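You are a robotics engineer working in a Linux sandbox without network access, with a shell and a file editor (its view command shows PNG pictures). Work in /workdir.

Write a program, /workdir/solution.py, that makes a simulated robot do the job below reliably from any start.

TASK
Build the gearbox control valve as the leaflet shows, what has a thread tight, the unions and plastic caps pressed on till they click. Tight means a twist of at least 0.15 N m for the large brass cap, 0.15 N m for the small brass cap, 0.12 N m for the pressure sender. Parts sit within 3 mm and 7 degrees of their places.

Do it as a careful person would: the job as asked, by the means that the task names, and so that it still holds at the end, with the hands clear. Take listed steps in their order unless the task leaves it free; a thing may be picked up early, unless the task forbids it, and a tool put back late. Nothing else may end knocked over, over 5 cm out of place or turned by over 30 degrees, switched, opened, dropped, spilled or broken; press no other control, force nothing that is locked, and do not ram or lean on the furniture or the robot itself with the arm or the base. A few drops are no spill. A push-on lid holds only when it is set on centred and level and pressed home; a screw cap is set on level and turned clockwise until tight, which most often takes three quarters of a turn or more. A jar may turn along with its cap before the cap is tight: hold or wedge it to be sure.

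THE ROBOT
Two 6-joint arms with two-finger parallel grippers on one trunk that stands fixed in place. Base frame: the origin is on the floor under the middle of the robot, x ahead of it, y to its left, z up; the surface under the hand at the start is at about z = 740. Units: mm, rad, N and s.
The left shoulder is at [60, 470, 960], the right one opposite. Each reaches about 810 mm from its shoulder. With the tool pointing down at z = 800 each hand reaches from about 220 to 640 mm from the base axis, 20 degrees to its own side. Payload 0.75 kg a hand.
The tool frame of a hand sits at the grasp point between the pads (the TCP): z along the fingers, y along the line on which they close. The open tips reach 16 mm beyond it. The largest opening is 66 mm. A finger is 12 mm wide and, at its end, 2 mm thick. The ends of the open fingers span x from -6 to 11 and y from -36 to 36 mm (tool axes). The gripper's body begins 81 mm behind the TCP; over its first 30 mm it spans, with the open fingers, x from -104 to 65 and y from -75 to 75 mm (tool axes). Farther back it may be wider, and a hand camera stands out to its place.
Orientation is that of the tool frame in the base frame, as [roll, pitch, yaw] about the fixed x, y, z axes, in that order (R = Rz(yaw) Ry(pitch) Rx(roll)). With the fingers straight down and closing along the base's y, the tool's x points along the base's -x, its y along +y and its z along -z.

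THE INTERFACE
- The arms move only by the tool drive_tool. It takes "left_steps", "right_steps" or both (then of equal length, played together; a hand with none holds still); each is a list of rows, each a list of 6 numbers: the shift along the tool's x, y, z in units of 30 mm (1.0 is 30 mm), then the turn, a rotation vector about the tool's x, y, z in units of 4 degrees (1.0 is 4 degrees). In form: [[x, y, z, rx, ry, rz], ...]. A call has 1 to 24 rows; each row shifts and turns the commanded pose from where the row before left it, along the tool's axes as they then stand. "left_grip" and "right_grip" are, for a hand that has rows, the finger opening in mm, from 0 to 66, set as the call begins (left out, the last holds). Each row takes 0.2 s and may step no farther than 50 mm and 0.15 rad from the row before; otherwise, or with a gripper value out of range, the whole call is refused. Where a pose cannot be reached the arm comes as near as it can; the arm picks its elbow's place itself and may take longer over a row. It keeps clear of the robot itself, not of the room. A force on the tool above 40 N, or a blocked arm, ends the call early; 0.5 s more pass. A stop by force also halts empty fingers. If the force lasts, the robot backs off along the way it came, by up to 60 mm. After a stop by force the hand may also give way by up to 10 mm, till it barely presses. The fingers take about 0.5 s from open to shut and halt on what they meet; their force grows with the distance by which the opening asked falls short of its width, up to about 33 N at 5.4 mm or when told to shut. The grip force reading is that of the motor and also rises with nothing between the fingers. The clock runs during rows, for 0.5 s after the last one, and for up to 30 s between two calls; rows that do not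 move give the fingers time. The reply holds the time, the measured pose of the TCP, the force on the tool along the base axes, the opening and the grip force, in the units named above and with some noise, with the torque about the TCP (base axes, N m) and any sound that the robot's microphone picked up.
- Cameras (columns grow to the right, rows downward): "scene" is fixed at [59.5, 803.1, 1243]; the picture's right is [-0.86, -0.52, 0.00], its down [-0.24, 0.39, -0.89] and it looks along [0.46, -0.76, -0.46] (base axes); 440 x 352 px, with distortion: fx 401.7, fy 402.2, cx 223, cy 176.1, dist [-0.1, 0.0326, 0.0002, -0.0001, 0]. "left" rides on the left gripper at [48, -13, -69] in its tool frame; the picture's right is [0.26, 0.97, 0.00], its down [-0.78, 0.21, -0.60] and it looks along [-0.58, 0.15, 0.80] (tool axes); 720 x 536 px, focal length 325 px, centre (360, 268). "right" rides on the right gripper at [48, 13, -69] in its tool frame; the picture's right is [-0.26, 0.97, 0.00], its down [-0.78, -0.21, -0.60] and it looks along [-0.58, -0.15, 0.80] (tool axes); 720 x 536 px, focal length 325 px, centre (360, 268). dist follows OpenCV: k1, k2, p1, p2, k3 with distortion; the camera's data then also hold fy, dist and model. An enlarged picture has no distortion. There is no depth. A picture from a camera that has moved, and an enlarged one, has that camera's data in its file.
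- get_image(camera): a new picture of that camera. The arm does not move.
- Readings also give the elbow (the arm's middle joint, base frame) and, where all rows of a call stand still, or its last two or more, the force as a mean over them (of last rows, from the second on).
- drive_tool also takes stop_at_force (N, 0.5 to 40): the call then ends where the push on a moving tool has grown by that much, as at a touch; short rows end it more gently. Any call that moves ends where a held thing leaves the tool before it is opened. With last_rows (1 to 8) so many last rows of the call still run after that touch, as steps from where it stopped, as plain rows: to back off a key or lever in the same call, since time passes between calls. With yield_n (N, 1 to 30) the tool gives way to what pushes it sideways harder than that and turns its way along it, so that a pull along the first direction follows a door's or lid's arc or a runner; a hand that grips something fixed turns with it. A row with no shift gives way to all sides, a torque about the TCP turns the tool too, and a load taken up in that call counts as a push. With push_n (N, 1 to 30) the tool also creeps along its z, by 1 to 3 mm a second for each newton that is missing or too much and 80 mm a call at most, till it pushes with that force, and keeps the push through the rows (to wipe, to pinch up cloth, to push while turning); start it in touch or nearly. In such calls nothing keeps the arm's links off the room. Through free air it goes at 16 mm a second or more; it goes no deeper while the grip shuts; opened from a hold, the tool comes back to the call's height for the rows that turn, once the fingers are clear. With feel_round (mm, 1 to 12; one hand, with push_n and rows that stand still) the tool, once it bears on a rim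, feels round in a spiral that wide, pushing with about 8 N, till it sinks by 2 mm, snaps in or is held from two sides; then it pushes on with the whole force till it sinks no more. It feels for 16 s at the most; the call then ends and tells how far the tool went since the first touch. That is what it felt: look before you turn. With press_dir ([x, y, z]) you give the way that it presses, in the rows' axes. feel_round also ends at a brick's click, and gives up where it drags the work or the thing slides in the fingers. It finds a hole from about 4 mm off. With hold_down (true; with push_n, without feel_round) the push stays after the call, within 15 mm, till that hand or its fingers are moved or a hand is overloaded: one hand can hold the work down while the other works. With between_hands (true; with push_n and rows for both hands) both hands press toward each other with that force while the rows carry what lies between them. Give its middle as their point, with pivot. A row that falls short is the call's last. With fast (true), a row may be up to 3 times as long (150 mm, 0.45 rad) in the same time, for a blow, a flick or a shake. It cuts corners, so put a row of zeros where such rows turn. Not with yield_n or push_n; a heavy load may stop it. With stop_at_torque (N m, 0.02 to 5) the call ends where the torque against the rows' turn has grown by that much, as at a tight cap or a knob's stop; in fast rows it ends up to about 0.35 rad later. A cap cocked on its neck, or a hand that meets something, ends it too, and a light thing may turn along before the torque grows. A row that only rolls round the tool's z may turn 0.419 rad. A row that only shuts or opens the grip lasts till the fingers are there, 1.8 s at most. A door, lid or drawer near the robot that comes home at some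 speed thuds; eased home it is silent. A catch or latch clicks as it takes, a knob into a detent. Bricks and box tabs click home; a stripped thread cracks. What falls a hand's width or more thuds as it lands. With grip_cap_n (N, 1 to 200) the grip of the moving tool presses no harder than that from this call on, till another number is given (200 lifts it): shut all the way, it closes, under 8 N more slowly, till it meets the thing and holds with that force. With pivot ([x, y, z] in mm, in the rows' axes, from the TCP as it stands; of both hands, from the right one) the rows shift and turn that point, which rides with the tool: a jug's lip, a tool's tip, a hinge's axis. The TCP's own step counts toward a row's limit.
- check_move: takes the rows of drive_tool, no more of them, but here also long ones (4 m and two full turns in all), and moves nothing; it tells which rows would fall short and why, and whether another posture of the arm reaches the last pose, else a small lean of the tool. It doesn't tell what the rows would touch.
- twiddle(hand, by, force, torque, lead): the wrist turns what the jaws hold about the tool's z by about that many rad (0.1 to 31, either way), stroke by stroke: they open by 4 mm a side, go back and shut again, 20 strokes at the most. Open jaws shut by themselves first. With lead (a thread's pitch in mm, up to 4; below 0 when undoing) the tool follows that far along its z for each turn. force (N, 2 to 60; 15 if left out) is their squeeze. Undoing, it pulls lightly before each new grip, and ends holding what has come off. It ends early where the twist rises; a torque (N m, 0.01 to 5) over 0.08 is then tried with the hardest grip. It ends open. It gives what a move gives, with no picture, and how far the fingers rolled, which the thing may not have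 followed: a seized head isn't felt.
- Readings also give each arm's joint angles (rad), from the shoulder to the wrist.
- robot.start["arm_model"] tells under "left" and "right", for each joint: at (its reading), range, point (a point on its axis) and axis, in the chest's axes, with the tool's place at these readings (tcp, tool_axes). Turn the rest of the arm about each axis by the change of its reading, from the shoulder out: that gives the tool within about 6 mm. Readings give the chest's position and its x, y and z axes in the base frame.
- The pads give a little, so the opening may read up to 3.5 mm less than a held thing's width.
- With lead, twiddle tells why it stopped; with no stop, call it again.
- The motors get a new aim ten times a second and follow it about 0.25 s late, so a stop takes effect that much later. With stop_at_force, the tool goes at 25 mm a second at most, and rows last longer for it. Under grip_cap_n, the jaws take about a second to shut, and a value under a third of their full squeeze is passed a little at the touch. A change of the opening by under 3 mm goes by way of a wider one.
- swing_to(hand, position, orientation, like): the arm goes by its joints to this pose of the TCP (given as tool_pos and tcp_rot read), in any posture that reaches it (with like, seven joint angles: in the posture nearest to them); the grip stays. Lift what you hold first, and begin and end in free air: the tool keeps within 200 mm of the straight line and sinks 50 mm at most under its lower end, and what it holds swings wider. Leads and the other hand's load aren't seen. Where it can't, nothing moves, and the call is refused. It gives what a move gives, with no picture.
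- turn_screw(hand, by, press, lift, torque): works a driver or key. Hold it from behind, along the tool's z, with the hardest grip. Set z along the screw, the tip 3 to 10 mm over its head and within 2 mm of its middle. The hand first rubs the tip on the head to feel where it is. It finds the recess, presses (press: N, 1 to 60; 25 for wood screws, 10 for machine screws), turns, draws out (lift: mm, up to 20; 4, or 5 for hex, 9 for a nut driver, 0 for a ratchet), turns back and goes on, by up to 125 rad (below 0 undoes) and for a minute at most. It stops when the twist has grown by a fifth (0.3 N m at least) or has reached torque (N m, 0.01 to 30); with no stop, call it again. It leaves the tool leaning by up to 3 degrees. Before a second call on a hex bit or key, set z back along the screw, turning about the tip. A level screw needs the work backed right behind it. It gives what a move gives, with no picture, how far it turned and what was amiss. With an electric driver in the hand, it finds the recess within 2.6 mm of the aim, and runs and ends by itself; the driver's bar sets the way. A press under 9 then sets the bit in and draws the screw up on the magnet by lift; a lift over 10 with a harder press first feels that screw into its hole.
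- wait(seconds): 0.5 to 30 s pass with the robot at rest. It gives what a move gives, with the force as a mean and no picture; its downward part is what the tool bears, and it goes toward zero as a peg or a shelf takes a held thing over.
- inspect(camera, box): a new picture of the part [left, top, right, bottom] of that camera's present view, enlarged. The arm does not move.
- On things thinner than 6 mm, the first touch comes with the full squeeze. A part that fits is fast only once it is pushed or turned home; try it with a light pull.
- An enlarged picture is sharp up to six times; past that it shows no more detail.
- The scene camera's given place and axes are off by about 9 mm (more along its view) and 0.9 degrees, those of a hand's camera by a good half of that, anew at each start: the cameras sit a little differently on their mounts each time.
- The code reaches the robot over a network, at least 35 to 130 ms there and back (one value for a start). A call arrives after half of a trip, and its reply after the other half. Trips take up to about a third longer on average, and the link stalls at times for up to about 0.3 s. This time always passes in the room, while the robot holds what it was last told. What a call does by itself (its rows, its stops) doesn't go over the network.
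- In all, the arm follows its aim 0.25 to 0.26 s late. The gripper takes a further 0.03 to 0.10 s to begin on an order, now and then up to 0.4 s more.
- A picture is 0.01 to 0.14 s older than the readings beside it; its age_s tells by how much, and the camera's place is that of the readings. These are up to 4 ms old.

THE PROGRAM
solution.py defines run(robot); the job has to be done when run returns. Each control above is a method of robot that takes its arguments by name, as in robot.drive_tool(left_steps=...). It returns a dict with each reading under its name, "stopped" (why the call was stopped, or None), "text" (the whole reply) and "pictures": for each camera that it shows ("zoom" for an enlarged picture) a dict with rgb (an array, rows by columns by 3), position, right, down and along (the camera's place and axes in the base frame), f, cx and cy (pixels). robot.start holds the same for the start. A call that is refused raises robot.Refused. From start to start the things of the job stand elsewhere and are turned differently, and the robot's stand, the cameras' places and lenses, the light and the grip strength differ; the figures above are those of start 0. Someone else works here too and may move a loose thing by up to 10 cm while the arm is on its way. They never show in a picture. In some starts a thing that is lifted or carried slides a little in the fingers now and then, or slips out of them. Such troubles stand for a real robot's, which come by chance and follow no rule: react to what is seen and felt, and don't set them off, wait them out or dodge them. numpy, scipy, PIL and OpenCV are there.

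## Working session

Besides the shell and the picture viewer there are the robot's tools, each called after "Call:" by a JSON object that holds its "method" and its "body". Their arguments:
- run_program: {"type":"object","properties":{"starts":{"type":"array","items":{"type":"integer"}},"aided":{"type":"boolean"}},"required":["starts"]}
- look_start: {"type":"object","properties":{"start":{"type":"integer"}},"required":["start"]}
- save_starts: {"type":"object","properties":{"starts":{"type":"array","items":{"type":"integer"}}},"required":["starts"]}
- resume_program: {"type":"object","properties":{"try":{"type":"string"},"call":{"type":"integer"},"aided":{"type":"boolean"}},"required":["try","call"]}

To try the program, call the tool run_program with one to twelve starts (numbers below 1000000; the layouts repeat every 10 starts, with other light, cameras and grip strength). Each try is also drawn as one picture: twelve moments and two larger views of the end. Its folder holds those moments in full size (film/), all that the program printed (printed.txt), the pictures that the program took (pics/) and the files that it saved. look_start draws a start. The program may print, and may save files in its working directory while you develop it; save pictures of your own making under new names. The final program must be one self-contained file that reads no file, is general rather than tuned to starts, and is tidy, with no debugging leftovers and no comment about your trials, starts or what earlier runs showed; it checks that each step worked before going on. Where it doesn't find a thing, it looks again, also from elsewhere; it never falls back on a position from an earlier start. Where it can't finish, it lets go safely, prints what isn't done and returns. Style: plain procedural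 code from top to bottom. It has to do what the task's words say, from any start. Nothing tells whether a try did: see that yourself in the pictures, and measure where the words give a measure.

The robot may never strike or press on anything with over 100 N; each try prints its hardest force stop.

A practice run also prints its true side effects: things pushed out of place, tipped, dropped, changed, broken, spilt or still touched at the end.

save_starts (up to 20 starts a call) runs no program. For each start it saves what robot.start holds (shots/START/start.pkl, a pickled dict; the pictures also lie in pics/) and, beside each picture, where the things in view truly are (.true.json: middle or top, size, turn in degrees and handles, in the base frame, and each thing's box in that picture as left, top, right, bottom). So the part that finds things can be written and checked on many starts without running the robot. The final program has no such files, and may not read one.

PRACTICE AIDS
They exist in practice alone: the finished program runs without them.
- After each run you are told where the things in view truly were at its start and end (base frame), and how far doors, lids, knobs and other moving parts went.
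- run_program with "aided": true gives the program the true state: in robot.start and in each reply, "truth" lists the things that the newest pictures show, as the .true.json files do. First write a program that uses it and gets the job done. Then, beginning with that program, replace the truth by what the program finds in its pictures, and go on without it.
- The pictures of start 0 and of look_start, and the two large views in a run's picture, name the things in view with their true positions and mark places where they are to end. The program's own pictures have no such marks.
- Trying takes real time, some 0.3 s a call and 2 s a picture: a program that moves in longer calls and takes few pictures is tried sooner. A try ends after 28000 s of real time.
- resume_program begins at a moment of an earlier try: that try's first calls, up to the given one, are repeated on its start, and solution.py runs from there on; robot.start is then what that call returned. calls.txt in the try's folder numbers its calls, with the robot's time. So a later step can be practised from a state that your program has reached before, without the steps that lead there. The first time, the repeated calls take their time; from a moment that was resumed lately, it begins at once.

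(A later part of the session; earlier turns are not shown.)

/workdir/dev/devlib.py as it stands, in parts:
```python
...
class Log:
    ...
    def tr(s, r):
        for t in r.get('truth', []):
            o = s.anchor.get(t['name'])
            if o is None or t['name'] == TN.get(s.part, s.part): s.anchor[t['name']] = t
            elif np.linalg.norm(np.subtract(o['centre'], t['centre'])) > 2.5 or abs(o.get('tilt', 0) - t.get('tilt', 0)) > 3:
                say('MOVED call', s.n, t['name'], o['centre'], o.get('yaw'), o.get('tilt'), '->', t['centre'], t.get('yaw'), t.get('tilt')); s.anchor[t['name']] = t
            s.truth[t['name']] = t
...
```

```bash
cd /workdir; for s in 20 21 22 23 24 25 26 27 28 29; do echo "--- $s"; grep -E "TROUBLE|MOVED|END|Traceback|Error|poor|not tight" runs/022_start$s/dev.txt | sed 's/truth [a-z ]* c /T /' | cut -c1-175; done
```

```text
--- 20
MOVED call 433 grey boot sock [497.0, -553.0, 769.0] None None -> [624.0, -560.0, 763.0] None None
MOVED call 434 grey boot sock [624.0, -560.0, 763.0] None None -> [497.0, -553.0, 769.0] None None
MOVED call 458 grey boot sock [497.0, -553.0, 769.0] None None -> [624.0, -560.0, 763.0] None None
MOVED call 459 grey boot sock [624.0, -560.0, 763.0] None None -> [497.0, -553.0, 769.0] None None
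MOVED call 459 grey boot sock [497.0, -553.0, 769.0] None None -> [624.0, -560.0, 763.0] None None
MOVED call 460 grey boot sock [624.0, -560.0, 763.0] None None -> [497.0, -553.0, 769.0] None None
TROUBLE the block is not where it was T [492.0, 40.0, 806.0] inblock [75.8 22.1] z [787.0, 824.0] yaw -50.0 tilt 0 [31.6, 32.6]
MOVED call 602 grey boot sock [497.0, -553.0, 769.0] None None -> [624.0, -560.0, 763.0] None None
MOVED call 603 grey boot sock [624.0, -560.0, 763.0] None None -> [497.0, -553.0, 769.0] None None
MOVED call 603 grey boot sock [497.0, -553.0, 769.0] None None -> [624.0, -560.0, 763.0] None None
MOVED call 604 grey boot sock [624.0, -560.0, 763.0] None None -> [497.0, -553.0, 769.0] None None
MOVED call 604 grey boot sock [497.0, -553.0, 769.0] None None -> [624.0, -560.0, 763.0] None None
MOVED call 605 grey boot sock [624.0, -560.0, 763.0] None None -> [497.0, -553.0, 769.0] None None
MOVED call 605 grey boot sock [497.0, -553.0, 769.0] None None -> [624.0, -560.0, 763.0] None None
MOVED call 606 grey boot sock [624.0, -560.0, 763.0] None None -> [497.0, -553.0, 769.0] None None
MOVED call 606 grey boot sock [497.0, -553.0, 769.0] None None -> [624.0, -560.0, 763.0] None None
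MOVED call 607 grey boot sock [624.0, -560.0, 763.0] None None -> [497.0, -553.0, 769.0] None None
MOVED call 607 grey boot sock [497.0, -553.0, 769.0] None None -> [624.0, -560.0, 763.0] None None
MOVED call 608 grey boot sock [624.0, -560.0, 763.0] None None -> [497.0, -553.0, 769.0] None None
MOVED call 608 grey boot sock [497.0, -553.0, 769.0] None None -> [624.0, -560.0, 763.0] None None
MOVED call 609 grey boot sock [624.0, -560.0, 763.0] None None -> [497.0, -553.0, 769.0] None None
MOVED call 609 grey boot sock [497.0, -553.0, 769.0] None None -> [624.0, -560.0, 763.0] None None
MOVED call 610 grey boot sock [624.0, -560.0, 763.0] None None -> [497.0, -553.0, 769.0] None None
MOVED call 610 grey boot sock [497.0, -553.0, 769.0] None None -> [624.0, -560.0, 763.0] None None
MOVED call 611 grey boot sock [624.0, -560.0, 763.0] None None -> [497.0, -553.0, 769.0] None None
MOVED call 611 grey boot sock [497.0, -553.0, 769.0] None None -> [624.0, -560.0, 763.0] None None
MOVED call 612 grey boot sock [624.0, -560.0, 763.0] None None -> [497.0, -553.0, 769.0] None None
MOVED call 612 grey boot sock [497.0, -553.0, 769.0] None None -> [624.0, -560.0, 763.0] None None
MOVED call 613 grey boot sock [624.0, -560.0, 763.0] None None -> [497.0, -553.0, 769.0] None None
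MOVED call 613 grey boot sock [497.0, -553.0, 769.0] None None -> [624.0, -560.0, 763.0] None None
MOVED call 614 grey boot sock [624.0, -560.0, 763.0] None None -> [497.0, -553.0, 769.0] None None
MOVED call 614 grey boot sock [497.0, -553.0, 769.0] None None -> [624.0, -560.0, 763.0] None None
MOVED call 615 grey boot sock [624.0, -560.0, 763.0] None None -> [497.0, -553.0, 769.0] None None
MOVED call 680 grey boot sock [497.0, -553.0, 769.0] None None -> [624.0, -560.0, 763.0] None None
MOVED call 681 grey boot sock [624.0, -560.0, 763.0] None None -> [497.0, -553.0, 769.0] None None
MOVED call 681 grey boot sock [497.0, -553.0, 769.0] None None -> [624.0, -560.0, 763.0] None None
MOVED call 682 grey boot sock [624.0, -560.0, 763.0] None None -> [497.0, -553.0, 769.0] None None
MOVED call 682 grey boot sock [497.0, -553.0, 769.0] None None -> [624.0, -560.0, 763.0] None None
MOVED call 683 grey boot sock [624.0, -560.0, 763.0] None None -> [497.0, -553.0, 769.0] None None
MOVED call 683 grey boot sock [497.0, -553.0, 769.0] None None -> [624.0, -560.0, 763.0] None None
MOVED call 684 grey boot sock [624.0, -560.0, 763.0] None None -> [497.0, -553.0, 769.0] None None
MOVED call 684 grey boot sock [497.0, -553.0, 769.0] None None -> [624.0, -560.0, 763.0] None None
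MOVED call 685 grey boot sock [624.0, -560.0, 763.0] None None -> [497.0, -553.0, 769.0] None None
MOVED call 685 grey boot sock [497.0, -553.0, 769.0] None None -> [624.0, -560.0, 763.0] None None
MOVED call 686 grey boot sock [624.0, -560.0, 763.0] None None -> [497.0, -553.0, 769.0] None None
MOVED call 686 grey boot sock [497.0, -553.0, 769.0] None None -> [624.0, -560.0, 763.0] None None
MOVED call 687 grey boot sock [624.0, -560.0, 763.0] None None -> [497.0, -553.0, 769.0] None None
MOVED call 687 grey boot sock [497.0, -553.0, 769.0] None None -> [624.0, -560.0, 763.0] None None
MOVED call 688 grey boot sock [624.0, -560.0, 763.0] None None -> [497.0, -553.0, 769.0] None None
MOVED call 688 grey boot sock [497.0, -553.0, 769.0] None None -> [624.0, -560.0, 763.0] None None
MOVED call 689 grey boot sock [624.0, -560.0, 763.0] None None -> [497.0, -553.0, 769.0] None None
MOVED call 689 grey boot sock [497.0, -553.0, 769.0] None None -> [624.0, -560.0, 763.0] None None
MOVED call 690 grey boot sock [624.0, -560.0, 763.0] None None -> [497.0, -553.0, 769.0] None None
MOVED call 690 grey boot sock [497.0, -553.0, 769.0] None None -> [624.0, -560.0, 763.0] None None
MOVED call 691 grey boot sock [624.0, -560.0, 763.0] None None -> [497.0, -553.0, 769.0] None None
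MOVED call 691 grey boot sock [497.0, -553.0, 769.0] None None -> [624.0, -560.0, 763.0] None None
MOVED call 692 grey boot sock [624.0, -560.0, 763.0] None None -> [497.0, -553.0, 769.0] None None
MOVED call 724 grey boot sock [497.0, -553.0, 769.0] None None -> [624.0, -560.0, 763.0] None None
MOVED call 725 grey boot sock [624.0, -560.0, 763.0] None None -> [497.0, -553.0, 769.0] None None
MOVED call 750 grey boot sock [497.0, -553.0, 769.0] None None -> [624.0, -560.0, 763.0] None None
MOVED call 751 grey boot sock [624.0, -560.0, 763.0] None None -> [497.0, -553.0, 769.0] None None
MOVED call 751 grey boot sock [497.0, -553.0, 769.0] None None -> [624.0, -560.0, 763.0] None None
MOVED call 752 grey boot sock [624.0, -560.0, 763.0] None None -> [497.0, -553.0, 769.0] None None
MOVED call 752 grey boot sock [497.0, -553.0, 769.0] None None -> [624.0, -560.0, 763.0] None None
MOVED call 753 grey boot sock [624.0, -560.0, 763.0] None None -> [497.0, -553.0, 769.0] None None
MOVED call 753 grey boot sock [497.0, -553.0, 769.0] None None -> [624.0, -560.0, 763.0] None None
MOVED call 754 grey boot sock [624.0, -560.0, 763.0] None None -> [497.0, -553.0, 769.0] None None
MOVED call 754 grey boot sock [497.0, -553.0, 769.0] None None -> [624.0, -560.0, 763.0] None None
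MOVED call 755 grey boot sock [624.0, -560.0, 763.0] None None -> [497.0, -553.0, 769.0] None None
MOVED call 755 grey boot sock [497.0, -553.0, 769.0] None None -> [624.0, -560.0, 763.0] None None
MOVED call 756 grey boot sock [624.0, -560.0, 763.0] None None -> [497.0, -553.0, 769.0] None None
MOVED call 756 grey boot sock [497.0, -553.0, 769.0] None None -> [624.0, -560.0, 763.0] None None
MOVED call 757 grey boot sock [624.0, -560.0, 763.0] None None -> [497.0, -553.0, 769.0] None None
MOVED call 757 grey boot sock [497.0, -553.0, 769.0] None None -> [624.0, -560.0, 763.0] None None
MOVED call 758 grey boot sock [624.0, -560.0, 763.0] None None -> [497.0, -553.0, 769.0] None None
MOVED call 758 grey boot sock [497.0, -553.0, 769.0] None None -> [624.0, -560.0, 763.0] None None
MOVED call 759 grey boot sock [624.0, -560.0, 763.0] None None -> [497.0, -553.0, 769.0] None None
MOVED call 759 grey boot sock [497.0, -553.0, 769.0] None None -> [624.0, -560.0, 763.0] None None
MOVED call 760 grey boot sock [624.0, -560.0, 763.0] None None -> [497.0, -553.0, 769.0] None None
MOVED call 760 grey boot sock [497.0, -553.0, 769.0] None None -> [624.0, -560.0, 763.0] None None
MOVED call 761 grey boot sock [624.0, -560.0, 763.0] None None -> [497.0, -553.0, 769.0] None None
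MOVED call 761 grey boot sock [497.0, -553.0, 769.0] None None -> [624.0, -560.0, 763.0] None None
MOVED call 762 grey boot sock [624.0, -560.0, 763.0] None None -> [497.0, -553.0, 769.0] None None
MOVED call 762 grey boot sock [497.0, -553.0, 769.0] None None -> [624.0, -560.0, 763.0] None None
MOVED call 763 grey boot sock [624.0, -560.0, 763.0] None None -> [497.0, -553.0, 769.0] None None
MOVED call 828 grey boot sock [497.0, -553.0, 769.0] None None -> [624.0, -560.0, 763.0] None None
MOVED call 829 grey boot sock [624.0, -560.0, 763.0] None None -> [497.0, -553.0, 769.0] None None
MOVED call 829 grey boot sock [497.0, -553.0, 769.0] None None -> [624.0, -560.0, 763.0] None None
MOVED call 830 grey boot sock [624.0, -560.0, 763.0] None None -> [497.0, -553.0, 769.0] None None
MOVED call 830 grey boot sock [497.0, -553.0, 769.0] None None -> [624.0, -560.0, 763.0] None None
MOVED call 831 grey boot sock [624.0, -560.0, 763.0] None None -> [497.0, -553.0, 769.0] None None
MOVED call 831 grey boot sock [497.0, -553.0, 769.0] None None -> [624.0, -560.0, 763.0] None None
MOVED call 832 grey boot sock [624.0, -560.0, 763.0] None None -> [497.0, -553.0, 769.0] None None
MOVED call 832 grey boot sock [497.0, -553.0, 769.0] None None -> [624.0, -560.0, 763.0] None None
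MOVED call 833 grey boot sock [624.0, -560.0, 763.0] None None -> [497.0, -553.0, 769.0] None None
MOVED call 833 grey boot sock [497.0, -553.0, 769.0] None None -> [624.0, -560.0, 763.0] None None
MOVED call 834 grey boot sock [624.0, -560.0, 763.0] None None -> [497.0, -553.0, 769.0] None None
MOVED call 834 grey boot sock [497.0, -553.0, 769.0] None None -> [624.0, -560.0, 763.0] None None
MOVED call 835 grey boot sock [624.0, -560.0, 763.0] None None -> [497.0, -553.0, 769.0] None None
MOVED call 835 grey boot sock [497.0, -553.0, 769.0] None None -> [624.0, -560.0, 763.0] None None
MOVED call 836 grey boot sock [624.0, -560.0, 763.0] None None -> [497.0, -553.0, 769.0] None None
MOVED call 836 grey boot sock [497.0, -553.0, 769.0] None None -> [624.0, -560.0, 763.0] None None
MOVED call 837 grey boot sock [624.0, -560.0, 763.0] None None -> [497.0, -553.0, 769.0] None None
MOVED call 877 grey boot sock [497.0, -553.0, 769.0] None None -> [624.0, -560.0, 763.0] None None
MOVED call 878 grey boot sock [624.0, -560.0, 763.0] None None -> [497.0, -553.0, 769.0] None None
MOVED call 899 grey boot sock [497.0, -553.0, 769.0] None None -> [624.0, -560.0, 763.0] None None
MOVED call 900 grey boot sock [624.0, -560.0, 763.0] None None -> [497.0, -553.0, 769.0] None None
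MOVED call 900 grey boot sock [497.0, -553.0, 769.0] None None -> [624.0, -560.0, 763.0] None None
MOVED call 901 grey boot sock [624.0, -560.0, 763.0] None None -> [497.0, -553.0, 769.0] None None
MOVED call 901 grey boot sock [497.0, -553.0, 769.0] None None -> [624.0, -560.0, 763.0] None None
MOVED call 902 grey boot sock [624.0, -560.0, 763.0] None None -> [497.0, -553.0, 769.0] None None
MOVED call 902 grey boot sock [497.0, -553.0, 769.0] None None -> [624.0, -560.0, 763.0] None None
MOVED call 903 grey boot sock [624.0, -560.0, 763.0] None None -> [497.0, -553.0, 769.0] None None
MOVED call 903 grey boot sock [497.0, -553.0, 769.0] None None -> [624.0, -560.0, 763.0] None None
MOVED call 904 grey boot sock [624.0, -560.0, 763.0] None None -> [497.0, -553.0, 769.0] None None
MOVED call 904 grey boot sock [497.0, -553.0, 769.0] None None -> [624.0, -560.0, 763.0] None None
MOVED call 905 grey boot sock [624.0, -560.0, 763.0] None None -> [497.0, -553.0, 769.0] None None
MOVED call 905 grey boot sock [497.0, -553.0, 769.0] None None -> [624.0, -560.0, 763.0] None None
MOVED call 906 grey boot sock [624.0, -560.0, 763.0] None None -> [497.0, -553.0, 769.0] None None
MOVED call 906 grey boot sock [497.0, -553.0, 769.0] None None -> [624.0, -560.0, 763.0] None None
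MOVED call 907 grey boot sock [624.0, -560.0, 763.0] None None -> [497.0, -553.0, 769.0] None None
MOVED call 907 grey boot sock [497.0, -553.0, 769.0] None None -> [624.0, -560.0, 763.0] None None
MOVED call 908 grey boot sock [624.0, -560.0, 763.0] None None -> [497.0, -553.0, 769.0] None None
MOVED call 908 grey boot sock [497.0, -553.0, 769.0] None None -> [624.0, -560.0, 763.0] None None
MOVED call 909 grey boot sock [624.0, -560.0, 763.0] None None -> [497.0, -553.0, 769.0] None None
MOVED call 909 grey boot sock [497.0, -553.0, 769.0] None None -> [624.0, -560.0, 763.0] None None
MOVED call 910 grey boot sock [624.0, -560.0, 763.0] None None -> [497.0, -553.0, 769.0] None None
MOVED call 910 grey boot sock [497.0, -553.0, 769.0] None None -> [624.0, -560.0, 763.0] None None
MOVED call 911 grey boot sock [624.0, -560.0, 763.0] None None -> [497.0, -553.0, 769.0] None None
MOVED call 911 grey boot sock [497.0, -553.0, 769.0] None None -> [624.0, -560.0, 763.0] None None
MOVED call 912 grey boot sock [624.0, -560.0, 763.0] None None -> [497.0, -553.0, 769.0] None None
MOVED call 912 grey boot sock [497.0, -553.0, 769.0] None None -> [624.0, -560.0, 763.0] None None
MOVED call 913 grey boot sock [624.0, -560.0, 763.0] None None -> [497.0, -553.0, 769.0] None None
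TROUBLE the blue dust cap does not click T [453.0, 76.0, 813.0] inblock [ 52.8 -25.7] z [804.0, 822.0] yaw -66.0 tilt 0 [0.1, 29.7]
TROUBLE the block is not where it was T [483.0, 194.0, 844.0] inblock [-68.8 -31.5] z [838.0, 851.0] yaw -106.0 tilt 1 [27.4, 29.7]
MOVED call 1072 grey boot sock [497.0, -553.0, 769.0] None None -> [624.0, -560.0, 763.0] None None
MOVED call 1073 grey boot sock [624.0, -560.0, 763.0] None None -> [497.0, -553.0, 769.0] None None
MOVED call 1073 grey boot sock [497.0, -553.0, 769.0] None None -> [624.0, -560.0, 763.0] None None
MOVED call 1074 grey boot sock [624.0, -560.0, 763.0] None None -> [497.0, -553.0, 769.0] None None
MOVED call 1074 grey boot sock [497.0, -553.0, 769.0] None None -> [624.0, -560.0, 763.0] None None
MOVED call 1075 grey boot sock [624.0, -560.0, 763.0] None None -> [497.0, -553.0, 769.0] None None
MOVED call 1075 grey boot sock [497.0, -553.0, 769.0] None None -> [624.0, -560.0, 763.0] None None
MOVED call 1076 grey boot sock [624.0, -560.0, 763.0] None None -> [497.0, -553.0, 769.0] None None
MOVED call 1076 grey boot sock [497.0, -553.0, 769.0] None None -> [624.0, -560.0, 763.0] None None
MOVED call 1077 grey boot sock [624.0, -560.0, 763.0] None None -> [497.0, -553.0, 769.0] None None
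MOVED call 1077 grey boot sock [497.0, -553.0, 769.0] None None -> [624.0, -560.0, 763.0] None None
MOVED call 1078 grey boot sock [624.0, -560.0, 763.0] None None -> [497.0, -553.0, 769.0] None None
MOVED call 1078 grey boot sock [497.0, -553.0, 769.0] None None -> [624.0, -560.0, 763.0] None None
MOVED call 1079 grey boot sock [624.0, -560.0, 763.0] None None -> [497.0, -553.0, 769.0] None None
MOVED call 1079 grey boot sock [497.0, -553.0, 769.0] None None -> [624.0, -560.0, 763.0] None None
MOVED call 1080 grey boot sock [624.0, -560.0, 763.0] None None -> [497.0, -553.0, 769.0] None None
< truncated lines 154-2477 >
... call 985 grey boot sock [624.0, -560.0, 763.0] None None -> [497.0, -553.0, 769.0] None None
MOVED call 985 grey boot sock [497.0, -553.0, 769.0] None None -> [624.0, -560.0, 763.0] None None
MOVED call 986 grey boot sock [624.0, -560.0, 763.0] None None -> [497.0, -553.0, 769.0] None None
MOVED call 986 grey boot sock [497.0, -553.0, 769.0] None None -> [624.0, -560.0, 763.0] None None
MOVED call 987 grey boot sock [624.0, -560.0, 763.0] None None -> [497.0, -553.0, 769.0] None None
MOVED call 987 grey boot sock [497.0, -553.0, 769.0] None None -> [624.0, -560.0, 763.0] None None
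MOVED call 988 grey boot sock [624.0, -560.0, 763.0] None None -> [497.0, -553.0, 769.0] None None
MOVED call 988 grey boot sock [497.0, -553.0, 769.0] None None -> [624.0, -560.0, 763.0] None None
MOVED call 989 grey boot sock [624.0, -560.0, 763.0] None None -> [497.0, -553.0, 769.0] None None
MOVED call 989 grey boot sock [497.0, -553.0, 769.0] None None -> [624.0, -560.0, 763.0] None None
MOVED call 990 grey boot sock [624.0, -560.0, 763.0] None None -> [497.0, -553.0, 769.0] None None
MOVED call 990 grey boot sock [497.0, -553.0, 769.0] None None -> [624.0, -560.0, 763.0] None None
MOVED call 991 grey boot sock [624.0, -560.0, 763.0] None None -> [497.0, -553.0, 769.0] None None
MOVED call 991 grey boot sock [497.0, -553.0, 769.0] None None -> [624.0, -560.0, 763.0] None None
MOVED call 992 grey boot sock [624.0, -560.0, 763.0] None None -> [497.0, -553.0, 769.0] None None
MOVED call 992 grey boot sock [497.0, -553.0, 769.0] None None -> [624.0, -560.0, 763.0] None None
MOVED call 993 grey boot sock [624.0, -560.0, 763.0] None None -> [497.0, -553.0, 769.0] None None
MOVED call 993 grey boot sock [497.0, -553.0, 769.0] None None -> [624.0, -560.0, 763.0] None None
MOVED call 994 grey boot sock [624.0, -560.0, 763.0] None None -> [497.0, -553.0, 769.0] None None
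MOVED call 994 grey boot sock [497.0, -553.0, 769.0] None None -> [624.0, -560.0, 763.0] None None
MOVED call 995 grey boot sock [624.0, -560.0, 763.0] None None -> [497.0, -553.0, 769.0] None None
MOVED call 995 grey boot sock [497.0, -553.0, 769.0] None None -> [624.0, -560.0, 763.0] None None
MOVED call 996 grey boot sock [624.0, -560.0, 763.0] None None -> [497.0, -553.0, 769.0] None None
MOVED call 996 grey boot sock [497.0, -553.0, 769.0] None None -> [624.0, -560.0, 763.0] None None
MOVED call 997 pressure sender [577.0, 60.0, 806.0] 73.0 90 -> [577.0, 64.0, 806.0] 69.0 94
MOVED call 997 grey boot sock [624.0, -560.0, 763.0] None None -> [497.0, -553.0, 769.0] None None
MOVED call 1054 grey boot sock [497.0, -553.0, 769.0] None None -> [624.0, -560.0, 763.0] None None
MOVED call 1055 grey boot sock [624.0, -560.0, 763.0] None None -> [497.0, -553.0, 769.0] None None
MOVED call 1055 grey boot sock [497.0, -553.0, 769.0] None None -> [624.0, -560.0, 763.0] None None
MOVED call 1056 grey boot sock [624.0, -560.0, 763.0] None None -> [497.0, -553.0, 769.0] None None
MOVED call 1056 grey boot sock [497.0, -553.0, 769.0] None None -> [624.0, -560.0, 763.0] None None
MOVED call 1057 grey boot sock [624.0, -560.0, 763.0] None None -> [497.0, -553.0, 769.0] None None
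MOVED call 1057 grey boot sock [497.0, -553.0, 769.0] None None -> [624.0, -560.0, 763.0] None None
MOVED call 1058 grey boot sock [624.0, -560.0, 763.0] None None -> [497.0, -553.0, 769.0] None None
MOVED call 1058 grey boot sock [497.0, -553.0, 769.0] None None -> [624.0, -560.0, 763.0] None None
MOVED call 1059 grey boot sock [624.0, -560.0, 763.0] None None -> [497.0, -553.0, 769.0] None None
MOVED call 1059 grey boot sock [497.0, -553.0, 769.0] None None -> [624.0, -560.0, 763.0] None None
MOVED call 1060 grey boot sock [624.0, -560.0, 763.0] None None -> [497.0, -553.0, 769.0] None None
MOVED call 1060 grey boot sock [497.0, -553.0, 769.0] None None -> [624.0, -560.0, 763.0] None None
MOVED call 1061 grey boot sock [624.0, -560.0, 763.0] None None -> [497.0, -553.0, 769.0] None None
MOVED call 1061 grey boot sock [497.0, -553.0, 769.0] None None -> [624.0, -560.0, 763.0] None None
MOVED call 1062 grey boot sock [624.0, -560.0, 763.0] None None -> [497.0, -553.0, 769.0] None None
MOVED call 1062 grey boot sock [497.0, -553.0, 769.0] None None -> [624.0, -560.0, 763.0] None None
MOVED call 1063 grey boot sock [624.0, -560.0, 763.0] None None -> [497.0, -553.0, 769.0] None None
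MOVED call 1063 grey boot sock [497.0, -553.0, 769.0] None None -> [624.0, -560.0, 763.0] None None
MOVED call 1064 grey boot sock [624.0, -560.0, 763.0] None None -> [497.0, -553.0, 769.0] None None
TROUBLE the yellow dust cap does not click T [544.0, 110.0, 813.0] inblock [ -0.2 -24.3] z [804.0, 822.0] yaw -52.0 tilt 0 [0.0, 34.7]
MOVED call 1147 grey boot sock [497.0, -553.0, 769.0] None None -> [624.0, -560.0, 763.0] None None
MOVED call 1148 grey boot sock [624.0, -560.0, 763.0] None None -> [497.0, -553.0, 769.0] None None
MOVED call 1171 grey boot sock [497.0, -553.0, 769.0] None None -> [624.0, -560.0, 763.0] None None
MOVED call 1172 grey boot sock [624.0, -560.0, 763.0] None None -> [497.0, -553.0, 769.0] None None
MOVED call 1172 grey boot sock [497.0, -553.0, 769.0] None None -> [624.0, -560.0, 763.0] None None
MOVED call 1173 grey boot sock [624.0, -560.0, 763.0] None None -> [497.0, -553.0, 769.0] None None
MOVED call 1173 grey boot sock [497.0, -553.0, 769.0] None None -> [624.0, -560.0, 763.0] None None
MOVED call 1174 grey boot sock [624.0, -560.0, 763.0] None None -> [497.0, -553.0, 769.0] None None
MOVED call 1174 grey boot sock [497.0, -553.0, 769.0] None None -> [624.0, -560.0, 763.0] None None
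MOVED call 1175 grey boot sock [624.0, -560.0, 763.0] None None -> [497.0, -553.0, 769.0] None None
MOVED call 1175 grey boot sock [497.0, -553.0, 769.0] None None -> [624.0, -560.0, 763.0] None None
MOVED call 1176 grey boot sock [624.0, -560.0, 763.0] None None -> [497.0, -553.0, 769.0] None None
MOVED call 1176 grey boot sock [497.0, -553.0, 769.0] None None -> [624.0, -560.0, 763.0] None None
MOVED call 1177 grey boot sock [624.0, -560.0, 763.0] None None -> [497.0, -553.0, 769.0] None None
MOVED call 1177 grey boot sock [497.0, -553.0, 769.0] None None -> [624.0, -560.0, 763.0] None None
MOVED call 1178 grey boot sock [624.0, -560.0, 763.0] None None -> [497.0, -553.0, 769.0] None None
MOVED call 1178 grey boot sock [497.0, -553.0, 769.0] None None -> [624.0, -560.0, 763.0] None None
MOVED call 1179 grey boot sock [624.0, -560.0, 763.0] None None -> [497.0, -553.0, 769.0] None None
MOVED call 1179 grey boot sock [497.0, -553.0, 769.0] None None -> [624.0, -560.0, 763.0] None None
MOVED call 1180 grey boot sock [624.0, -560.0, 763.0] None None -> [497.0, -553.0, 769.0] None None
MOVED call 1180 grey boot sock [497.0, -553.0, 769.0] None None -> [624.0, -560.0, 763.0] None None
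MOVED call 1181 grey boot sock [624.0, -560.0, 763.0] None None -> [497.0, -553.0, 769.0] None None
MOVED call 1181 grey boot sock [497.0, -553.0, 769.0] None None -> [624.0, -560.0, 763.0] None None
MOVED call 1182 grey boot sock [624.0, -560.0, 763.0] None None -> [497.0, -553.0, 769.0] None None
MOVED call 1255 grey boot sock [497.0, -553.0, 769.0] None None -> [624.0, -560.0, 763.0] None None
MOVED call 1256 grey boot sock [624.0, -560.0, 763.0] None None -> [497.0, -553.0, 769.0] None None
MOVED call 1256 grey boot sock [497.0, -553.0, 769.0] None None -> [624.0, -560.0, 763.0] None None
MOVED call 1257 grey boot sock [624.0, -560.0, 763.0] None None -> [497.0, -553.0, 769.0] None None
MOVED call 1257 grey boot sock [497.0, -553.0, 769.0] None None -> [624.0, -560.0, 763.0] None None
MOVED call 1258 grey boot sock [624.0, -560.0, 763.0] None None -> [497.0, -553.0, 769.0] None None
MOVED call 1258 grey boot sock [497.0, -553.0, 769.0] None None -> [624.0, -560.0, 763.0] None None
MOVED call 1259 grey boot sock [624.0, -560.0, 763.0] None None -> [497.0, -553.0, 769.0] None None
MOVED call 1259 grey boot sock [497.0, -553.0, 769.0] None None -> [624.0, -560.0, 763.0] None None
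MOVED call 1260 grey boot sock [624.0, -560.0, 763.0] None None -> [497.0, -553.0, 769.0] None None
MOVED call 1260 grey boot sock [497.0, -553.0, 769.0] None None -> [624.0, -560.0, 763.0] None None
MOVED call 1261 grey boot sock [624.0, -560.0, 763.0] None None -> [497.0, -553.0, 769.0] None None
MOVED call 1261 grey boot sock [497.0, -553.0, 769.0] None None -> [624.0, -560.0, 763.0] None None
MOVED call 1262 grey boot sock [624.0, -560.0, 763.0] None None -> [497.0, -553.0, 769.0] None None
MOVED call 1262 grey boot sock [497.0, -553.0, 769.0] None None -> [624.0, -560.0, 763.0] None None
MOVED call 1263 grey boot sock [624.0, -560.0, 763.0] None None -> [497.0, -553.0, 769.0] None None
MOVED call 1263 grey boot sock [497.0, -553.0, 769.0] None None -> [624.0, -560.0, 763.0] None None
MOVED call 1264 grey boot sock [624.0, -560.0, 763.0] None None -> [497.0, -553.0, 769.0] None None
MOVED call 1264 grey boot sock [497.0, -553.0, 769.0] None None -> [624.0, -560.0, 763.0] None None
MOVED call 1265 grey boot sock [624.0, -560.0, 763.0] None None -> [497.0, -553.0, 769.0] None None
MOVED call 1265 grey boot sock [497.0, -553.0, 769.0] None None -> [624.0, -560.0, 763.0] None None
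MOVED call 1266 grey boot sock [624.0, -560.0, 763.0] None None -> [497.0, -553.0, 769.0] None None
MOVED call 1266 grey boot sock [497.0, -553.0, 769.0] None None -> [624.0, -560.0, 763.0] None None
MOVED call 1267 grey boot sock [624.0, -560.0, 763.0] None None -> [497.0, -553.0, 769.0] None None
TROUBLE the block is not where it was T [523.0, 172.0, 844.0] inblock [-64.9 -34.2] z [838.0, 851.0] yaw -80.0 tilt 1 [27.2, 30.5]
MOVED call 1271 grey boot sock [497.0, -553.0, 769.0] None None -> [624.0, -560.0, 763.0] None None
MOVED call 1272 grey boot sock [624.0, -560.0, 763.0] None None -> [497.0, -553.0, 769.0] None None
MOVED call 1272 grey boot sock [497.0, -553.0, 769.0] None None -> [624.0, -560.0, 763.0] None None
MOVED call 1273 grey boot sock [624.0, -560.0, 763.0] None None -> [497.0, -553.0, 769.0] None None
MOVED call 1273 grey boot sock [497.0, -553.0, 769.0] None None -> [624.0, -560.0, 763.0] None None
MOVED call 1274 grey boot sock [624.0, -560.0, 763.0] None None -> [497.0, -553.0, 769.0] None None
MOVED call 1274 grey boot sock [497.0, -553.0, 769.0] None None -> [624.0, -560.0, 763.0] None None
MOVED call 1275 grey boot sock [624.0, -560.0, 763.0] None None -> [497.0, -553.0, 769.0] None None
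MOVED call 1275 grey boot sock [497.0, -553.0, 769.0] None None -> [624.0, -560.0, 763.0] None None
MOVED call 1276 grey boot sock [624.0, -560.0, 763.0] None None -> [497.0, -553.0, 769.0] None None
MOVED call 1276 grey boot sock [497.0, -553.0, 769.0] None None -> [624.0, -560.0, 763.0] None None
MOVED call 1277 grey boot sock [624.0, -560.0, 763.0] None None -> [497.0, -553.0, 769.0] None None
MOVED call 1277 grey boot sock [497.0, -553.0, 769.0] None None -> [624.0, -560.0, 763.0] None None
MOVED call 1278 grey boot sock [624.0, -560.0, 763.0] None None -> [497.0, -553.0, 769.0] None None
MOVED call 1278 grey boot sock [497.0, -553.0, 769.0] None None -> [624.0, -560.0, 763.0] None None
MOVED call 1279 grey boot sock [624.0, -560.0, 763.0] None None -> [497.0, -553.0, 769.0] None None
MOVED call 1279 grey boot sock [497.0, -553.0, 769.0] None None -> [624.0, -560.0, 763.0] None None
MOVED call 1280 grey boot sock [624.0, -560.0, 763.0] None None -> [497.0, -553.0, 769.0] None None
MOVED call 1280 grey boot sock [497.0, -553.0, 769.0] None None -> [624.0, -560.0, 763.0] None None
MOVED call 1281 grey boot sock [624.0, -560.0, 763.0] None None -> [497.0, -553.0, 769.0] None None
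MOVED call 1281 grey boot sock [497.0, -553.0, 769.0] None None -> [624.0, -560.0, 763.0] None None
MOVED call 1282 grey boot sock [624.0, -560.0, 763.0] None None -> [497.0, -553.0, 769.0] None None
MOVED call 1282 grey boot sock [497.0, -553.0, 769.0] None None -> [624.0, -560.0, 763.0] None None
MOVED call 1283 grey boot sock [624.0, -560.0, 763.0] None None -> [497.0, -553.0, 769.0] None None
MOVED call 1289 grey boot sock [497.0, -553.0, 769.0] None None -> [624.0, -560.0, 763.0] None None
MOVED call 1290 grey boot sock [624.0, -560.0, 763.0] None None -> [497.0, -553.0, 769.0] None None
MOVED call 1290 grey boot sock [497.0, -553.0, 769.0] None None -> [624.0, -560.0, 763.0] None None
MOVED call 1291 grey boot sock [624.0, -560.0, 763.0] None None -> [497.0, -553.0, 769.0] None None
MOVED call 1291 grey boot sock [497.0, -553.0, 769.0] None None -> [624.0, -560.0, 763.0] None None
MOVED call 1292 grey boot sock [624.0, -560.0, 763.0] None None -> [497.0, -553.0, 769.0] None None
MOVED call 1292 grey boot sock [497.0, -553.0, 769.0] None None -> [624.0, -560.0, 763.0] None None
MOVED call 1293 grey boot sock [624.0, -560.0, 763.0] None None -> [497.0, -553.0, 769.0] None None
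MOVED call 1293 grey boot sock [497.0, -553.0, 769.0] None None -> [624.0, -560.0, 763.0] None None
MOVED call 1294 grey boot sock [624.0, -560.0, 763.0] None None -> [497.0, -553.0, 769.0] None None
MOVED call 1294 grey boot sock [497.0, -553.0, 769.0] None None -> [624.0, -560.0, 763.0] None None
MOVED call 1295 grey boot sock [624.0, -560.0, 763.0] None None -> [497.0, -553.0, 769.0] None None
MOVED call 1295 grey boot sock [497.0, -553.0, 769.0] None None -> [624.0, -560.0, 763.0] None None
MOVED call 1296 grey boot sock [624.0, -560.0, 763.0] None None -> [497.0, -553.0, 769.0] None None
MOVED call 1296 grey boot sock [497.0, -553.0, 769.0] None None -> [624.0, -560.0, 763.0] None None
MOVED call 1297 grey boot sock [624.0, -560.0, 763.0] None None -> [497.0, -553.0, 769.0] None None
MOVED call 1297 grey boot sock [497.0, -553.0, 769.0] None None -> [624.0, -560.0, 763.0] None None
MOVED call 1298 grey boot sock [624.0, -560.0, 763.0] None None -> [497.0, -553.0, 769.0] None None
MOVED call 1298 grey boot sock [497.0, -553.0, 769.0] None None -> [624.0, -560.0, 763.0] None None
MOVED call 1299 grey boot sock [624.0, -560.0, 763.0] None None -> [497.0, -553.0, 769.0] None None
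MOVED call 1299 grey boot sock [497.0, -553.0, 769.0] None None -> [624.0, -560.0, 763.0] None None
MOVED call 1300 grey boot sock [624.0, -560.0, 763.0] None None -> [497.0, -553.0, 769.0] None None
MOVED call 1300 grey boot sock [497.0, -553.0, 769.0] None None -> [624.0, -560.0, 763.0] None None
MOVED call 1301 grey boot sock [624.0, -560.0, 763.0] None None -> [497.0, -553.0, 769.0] None None
MOVED call 1301 grey boot sock [497.0, -553.0, 769.0] None None -> [624.0, -560.0, 763.0] None None
MOVED call 1302 grey boot sock [624.0, -560.0, 763.0] None None -> [497.0, -553.0, 769.0] None None
MOVED call 1381 grey boot sock [497.0, -553.0, 769.0] None None -> [624.0, -560.0, 763.0] None None
END ['piston', 'ball', 'yellow spring', 'green spring', 'large brass cap', 'small brass cap', 'pressure sender', 'strainer', 'inlet union', 'outlet union', 'yellow dust cap', 
```

```bash
cd /workdir && sed -i '/boot sock/d' runs/022_*/dev.txt runs/022_*/trace.txt && sed -i "s/        for t in r.get('truth', \[\]):/        for t in [t for t in r.get('truth', []) if 'sock' not in t['name']]:/" dev/devlib.py && for s in 20 21 22 23 24 25 26 27 28 29; do echo "--- $s"; grep -E "TROUBLE|Traceback|Error|poor|not tight" runs/022_start$s/dev.txt | sed 's/truth [a-z ]* c \[[^]]*\]//' | cut -c1-130 | uniq -w 12 -c| head -9; done; echo; for s in 20 21 22 23 24 25 26 27 28 29; do echo "--- $s"; grep MOVED runs/022_start$s/dev.txt | cut -c7-130 | head -5; done
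```

```text
--- 20
      6 TROUBLE the block is not where it was  inblock [75.8 22.1] z [787.0, 824.0] yaw -50.0 tilt 0 [31.6, 32.6]
--- 21
      1 TROUBLE the hand was stopped while screwing: stopped in row 1 (left hand): the held thing left the tool; the commanded pose is now
      1   not tight 0.05 [-0.01  0.02  0.04  0.05  0.09  0.16  0.2   0.15  0.16  0.13  0.13  0.08  0.04  0.1   0.08  0.13  0.07  0.07  0.0
      9 TROUBLE the pressure sender does not get tight  inblock [75.5 22. ] z [787.0, 824.0] yaw -46.0 tilt 0 [31.6, 32.5]
--- 22
      6 TROUBLE the hand was stopped while screwing: stopped in row 1 (left hand): the held thing left the tool; the commanded pose is now
--- 23
      5 TROUBLE the small brass cap does not go in  inblock [28.6 20.8] z [819.0, 845.0] yaw -41.0 tilt 0 [24.8, 36.5]
--- 24
      5 TROUBLE the left arm was stopped: stopped in row 8 (left hand): the held thing left the tool; the commanded pose is now the measur
--- 25
      7 TROUBLE the small brass cap is not where it was  inblock [197.6  14.9] z [758.0, 783.0] yaw -79.0 tilt 0 [44.0, 44.0]
--- 26
      1 TROUBLE the green spring does not go in  inblock [23.  17.1] z [812.0, 848.0] yaw -98.0 tilt 9 [12.4, 66.2]
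      1   not tight 0.06 [-0.04  0.04  0.04  0.02 -0.01 -0.06  0.01  0.04  0.01  0.05  0.14  0.13  0.13  0.05  0.08  0.09  0.1   0.13  0.1
      3 TROUBLE the pressure sender does not get tight  inblock [76.5 21.8] z [787.0, 824.0] yaw -34.0 tilt 0 [32.5, 31.4]
--- 27
      4 TROUBLE the hand was stopped while screwing: stopped in row 4 (left hand): the force on the tool passed its limit at 40 N (the rea
--- 28
      1   not tight 0.05 [ 0.01  0.02  0.02  0.03 -0.02 -0.05  0.02  0.05  0.13  0.1   0.07  0.17  0.16  0.21  0.19  0.1   0.1   0.08  0.0
      3 TROUBLE the pressure sender does not get tight  inblock [76.  22.3] z [787.0, 824.0] yaw -11.0 tilt 0 [31.8, 32.2]
--- 29
     54   poor grip 0.2
      1   not tight 0.04 [-0.01 -0.01 -0.02  0.   -0.05 -0.06  0.    0.   -0.05 -0.04  0.02 -0.02 -0.05 -0.03 -0.04 -0.04 -0.01 -0.04  0.0
      3 TROUBLE the pressure sender does not get tight  inblock [54.7 -0.5] z [789.0, 823.0] yaw 73.0 tilt 90 [32.2, 31.2]

--- 20
call 1183 red selector lever [317.0, -17.0, 746.0] -153.0 0 -> [318.0, -20.0, 746.0] -153.0 0
--- 21
call 408 green spring [537.0, 86.0, 798.0] -112.0 2 -> [534.0, 86.0, 798.0] -104.0 1
call 1261 red selector lever [321.0, -12.0, 746.0] -153.0 0 -> [322.0, -15.0, 746.0] -152.0 0
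--- 22
call 599 valve block [520.0, 111.0, 774.0] -125.0 0 -> [517.0, 111.0, 774.0] -126.0 0
call 599 small brass cap [522.0, 75.0, 808.0] -41.0 0 -> [519.0, 75.0, 808.0] -42.0 0
call 601 valve block [517.0, 111.0, 774.0] -126.0 0 -> [514.0, 112.0, 774.0] -128.0 0
call 601 large brass cap [552.0, 120.0, 808.0] -36.0 0 -> [548.0, 119.0, 808.0] -39.0 0
call 601 small brass cap [519.0, 75.0, 808.0] -42.0 0 -> [515.0, 76.0, 808.0] -44.0 0
--- 23
call 786 valve block [490.0, 103.0, 774.0] -81.0 0 -> [486.0, 102.0, 775.0] -84.0 0
call 786 large brass cap [508.0, 132.0, 808.0] -38.0 0 -> [505.0, 130.0, 808.0] -41.0 0
call 786 small brass cap [517.0, 79.0, 808.0] -40.0 0 -> [512.0, 77.0, 808.0] -43.0 0
call 1024 brass inlet union [461.0, 99.0, 802.0] -55.0 0 -> [460.0, 100.0, 804.0] -55.0 6
call 1028 brass inlet union [460.0, 100.0, 804.0] -55.0 6 -> [461.0, 99.0, 803.0] -56.0 0
--- 24
call 1000 steel outlet union [536.0, 55.0, 802.0] -47.0 0 -> [535.0, 55.0, 802.0] -46.0 5
call 1002 steel outlet union [535.0, 55.0, 802.0] -46.0 5 -> [536.0, 55.0, 803.0] -46.0 0
call 1018 steel outlet union [536.0, 55.0, 803.0] -46.0 0 -> [535.0, 55.0, 802.0] -46.0 4
call 1022 steel outlet union [535.0, 55.0, 802.0] -46.0 4 -> [536.0, 55.0, 803.0] -45.0 0
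--- 25
--- 26
--- 27
call 522 green spring [566.0, 16.0, 798.0] -68.0 3 -> [563.0, 16.0, 798.0] -79.0 1
call 534 valve block [546.0, 47.0, 774.0] -98.0 0 -> [543.0, 48.0, 774.0] -99.0 0
call 534 large brass cap [572.0, 70.0, 808.0] -38.0 0 -> [569.0, 71.0, 808.0] -39.0 0
call 540 green spring [563.0, 16.0, 798.0] -79.0 1 -> [560.0, 17.0, 798.0] -83.0 2
call 609 valve block [543.0, 48.0, 774.0] -99.0 0 -> [541.0, 50.0, 774.0] -100.0 0
--- 28
call 1111 steel outlet union [302.0, -33.0, 750.0] -89.0 90 -> [303.0, -34.0, 752.0] -87.0 69
call 1113 steel outlet union [303.0, -34.0, 752.0] -87.0 69 -> [304.0, -33.0, 753.0] -87.0 61
call 1115 steel outlet union [304.0, -33.0, 753.0] -87.0 61 -> [298.0, -30.0, 752.0] -88.0 66
call 1116 steel outlet union [298.0, -30.0, 752.0] -88.0 66 -> [294.0, -30.0, 750.0] -89.0 90
--- 29
call 247 yellow spring [585.0, 145.0, 798.0] -104.0 0 -> [584.0, 144.0, 799.0] -105.0 4
call 248 yellow spring [584.0, 144.0, 799.0] -105.0 4 -> [585.0, 144.0, 798.0] -106.0 0
call 997 pressure sender [577.0, 60.0, 806.0] 73.0 90 -> [577.0, 64.0, 806.0] 69.0 94
```

```bash
cd /workdir && for s in 20 21 22 23 24 25 26 27 28 29; do echo "--- $s"; awk '/^==/{p=$2" "$3} /TROUBLE/{print p" | "$0}' runs/022_start$s/dev.txt | sed -E 's/truth [a-z ]* c \[[^]]*\]//; s/TROUBLE the //; s/; the commanded.*pose[^ ]* //; s/inblock//; s/ +/ /g; s/\.0//g' | cut -c1-135; done
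```

```text
--- 20
pressure sender | block is not where it was [75.8 22.1] z [787, 824] yaw -50 tilt 0 [31.6, 32.6]
blue dust | blue dust cap does not click [ 52.8 -25.7] z [804, 822] yaw -66 tilt 0 [0.1, 29.7]
lever 1053 | block is not where it was [-68.8 -31.5] z [838, 851] yaw -106 tilt 1 [27.4, 29.7]
lever 1089 | block is not where it was [-65. -30.3] z [837, 850] yaw -107 tilt 1 [27.5, 29.7]
black cap | block is not where it was [-66.8 -0.5] z [840, 857] yaw -122 tilt 0 [21.1, 29.7]
black cap | block is not where it was [-65.2 -2.2] z [838, 855] yaw -122 tilt 1 [21.5, 29.7]
--- 21
large brass | hand was stopped while screwing: stopped in row 1 (left hand): the held thing left the toolis now the measured one [-26.1
pressure sender | pressure sender does not get tight [75.5 22. ] z [787, 824] yaw -46 tilt 0 [31.6, 32.5]
outlet union | right arm was stopped: stopped in row 10 (right hand): the held thing left the toolis now the measured one [242.2 83.5] 
outlet union | fingers did not close well on the outlet union [242.6 84.8] z [758, 792] yaw -97 tilt 0 [0, 24.4]
yellow dust | yellow dust cap is not where it was [199.6 31.4] z [758, 776] yaw -102 tilt 0 [0, 40.3]
blue dust | blue dust cap does not click [ 53.9 -24.6] z [795, 813] yaw -66 tilt 0 [0, 29.6]
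lever 1132 | block is not where it was [-68.5 -33. ] z [839, 852] yaw -118 tilt 1 [27.3, 29.6]
lever 1168 | block is not where it was [-69.4 -33.5] z [833, 847] yaw -118 tilt 1 [27.5, 29.6]
black cap | block is not where it was [-70.2 0. ] z [842, 859] yaw -109 tilt 0 [21.1, 29.6]
black cap | block is not where it was [-66.6 -2.6] z [835, 853] yaw -109 tilt 1 [21, 29.6]
--- 22
pressure sender | hand was stopped while screwing: stopped in row 1 (left hand): the held thing left the toolis now the measured one [7
yellow dust | yellow dust cap is not where it was [158.6 -8.1] z [740, 758] yaw -86 tilt 0 [40.1, 34.6]
lever 989 | block is not where it was [-70.8 -31.2] z [837, 850] yaw -128 tilt 1 [27.1, 30.5]
lever 1026 | block is not where it was [-70.8 -31.2] z [839, 852] yaw -128 tilt 1 [27.3, 30.5]
black cap | block is not where it was [-72.8 -1. ] z [838, 856] yaw -106 tilt 1 [20.6, 30.5]
black cap | block is not where it was [-68.8 -3. ] z [838, 855] yaw -107 tilt 0 [20.6, 30.5]
--- 23
small brass | small brass cap does not go in [28.6 20.8] z [819, 845] yaw -41 tilt 0 [24.8, 36.5]
pressure sender | hand was stopped while screwing: stopped in row 4 (left hand): the held thing left the toolis now the measured one [7
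yellow dust | yellow dust cap does not click [ 0.4 -25.2] z [804, 822] yaw -59 tilt 0 [0, 34.8]
lever 1240 | block is not where it was [-64.6 -31.4] z [839, 851] yaw -84 tilt 1 [27.4, 30.4]
lever 1276 | block is not where it was [-63. -34.6] z [841, 854] yaw -83 tilt 1 [27, 30.4]
--- 24
large brass | left arm was stopped: stopped in row 8 (left hand): the held thing left the toolis now the measured one [ 163.9 -236.1] z
pressure sender | block is not where it was [76.7 21.4] z [787, 824] yaw -14 tilt 0 [31.9, 31.6]
blue dust | blue dust cap does not click [ 51.9 -25.4] z [805, 823] yaw -47 tilt 0 [0.3, 30.6]
lever 1068 | block is not where it was [-68.9 -32.9] z [830, 848] yaw -96 tilt 4 [27.2, 30.6]
lever 1105 | block is not where it was [-65. -31.6] z [839, 852] yaw -95 tilt 1 [27.1, 30.6]
--- 25
small brass | small brass cap is not where it was [197.6 14.9] z [758, 783] yaw -79 tilt 0 [44, 44]
pressure sender | pressure sender is not where it was [336.2 17.9] z [750, 787] yaw -91 tilt 0 [37.1, 37.7]
pressure sender | block is not where it was [76. 22.1] z [787, 824] yaw -41 tilt 0 [32.2, 32.3]
blue dust | block is not where it was [ 62.8 -18.2] z [830, 848] yaw -55 tilt 2 [16.4, 30.2]
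blue dust | blue dust cap does not click [ 52.4 -25.5] z [804, 822] yaw -57 tilt 0 [0, 30.2]
lever 1052 | block is not where it was [-63.8 -33.4] z [838, 851] yaw -80 tilt 1 [26.9, 30.2]
lever 1091 | block is not where it was [-63.9 -34.4] z [835, 848] yaw -80 tilt 1 [27.3, 30.2]
--- 26
green spring | green spring does not go in [23. 17.1] z [812, 848] yaw -98 tilt 9 [12.4, 66.2]
pressure sender | pressure sender does not get tight [76.5 21.8] z [787, 824] yaw -34 tilt 0 [32.5, 31.4]
blue dust | block is not where it was [ 61.8 -21. ] z [832, 850] yaw -60 tilt 0 [16.7, 29.6]
lever 1494 | block is not where it was [-62.5 -34.6] z [836, 849] yaw -67 tilt 1 [26.9, 29.6]
--- 27
small brass | hand was stopped while screwing: stopped in row 4 (left hand): the force on the tool passed its limit at 40 N (the readin
pressure sender | block is not where it was [76.5 22.2] z [787, 824] yaw -16 tilt 0 [32.7, 32.8]
lever 1106 | block is not where it was [-65.3 -28.6] z [838, 851] yaw -99 tilt 1 [26.8, 30.5]
lever 1142 | block is not where it was [-67.8 -32. ] z [838, 851] yaw -100 tilt 1 [27, 30.5]
--- 28
pressure sender | pressure sender does not get tight [76. 22.3] z [787, 824] yaw -11 tilt 0 [31.8, 32.2]
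outlet union | left arm was stopped: stopped in row 8 (left hand): the held thing left the toolis now the measured one [ 177.3 -247.5] 
blue dust | blue dust cap does not click [ 53. -23.5] z [795, 813] yaw -49 tilt 0 [0, 29.6]
--- 29
pressure sender | pressure sender does not get tight [54.7 -0.5] z [789, 823] yaw 73 tilt 90 [32.2, 31.2]
yellow dust | yellow dust cap does not click [ -0.2 -24.3] z [804, 822] yaw -52 tilt 0 [0, 34.7]
lever 1253 | block is not where it was [-64.9 -34.2] z [838, 851] yaw -80 tilt 1 [27.2, 30.5]
```

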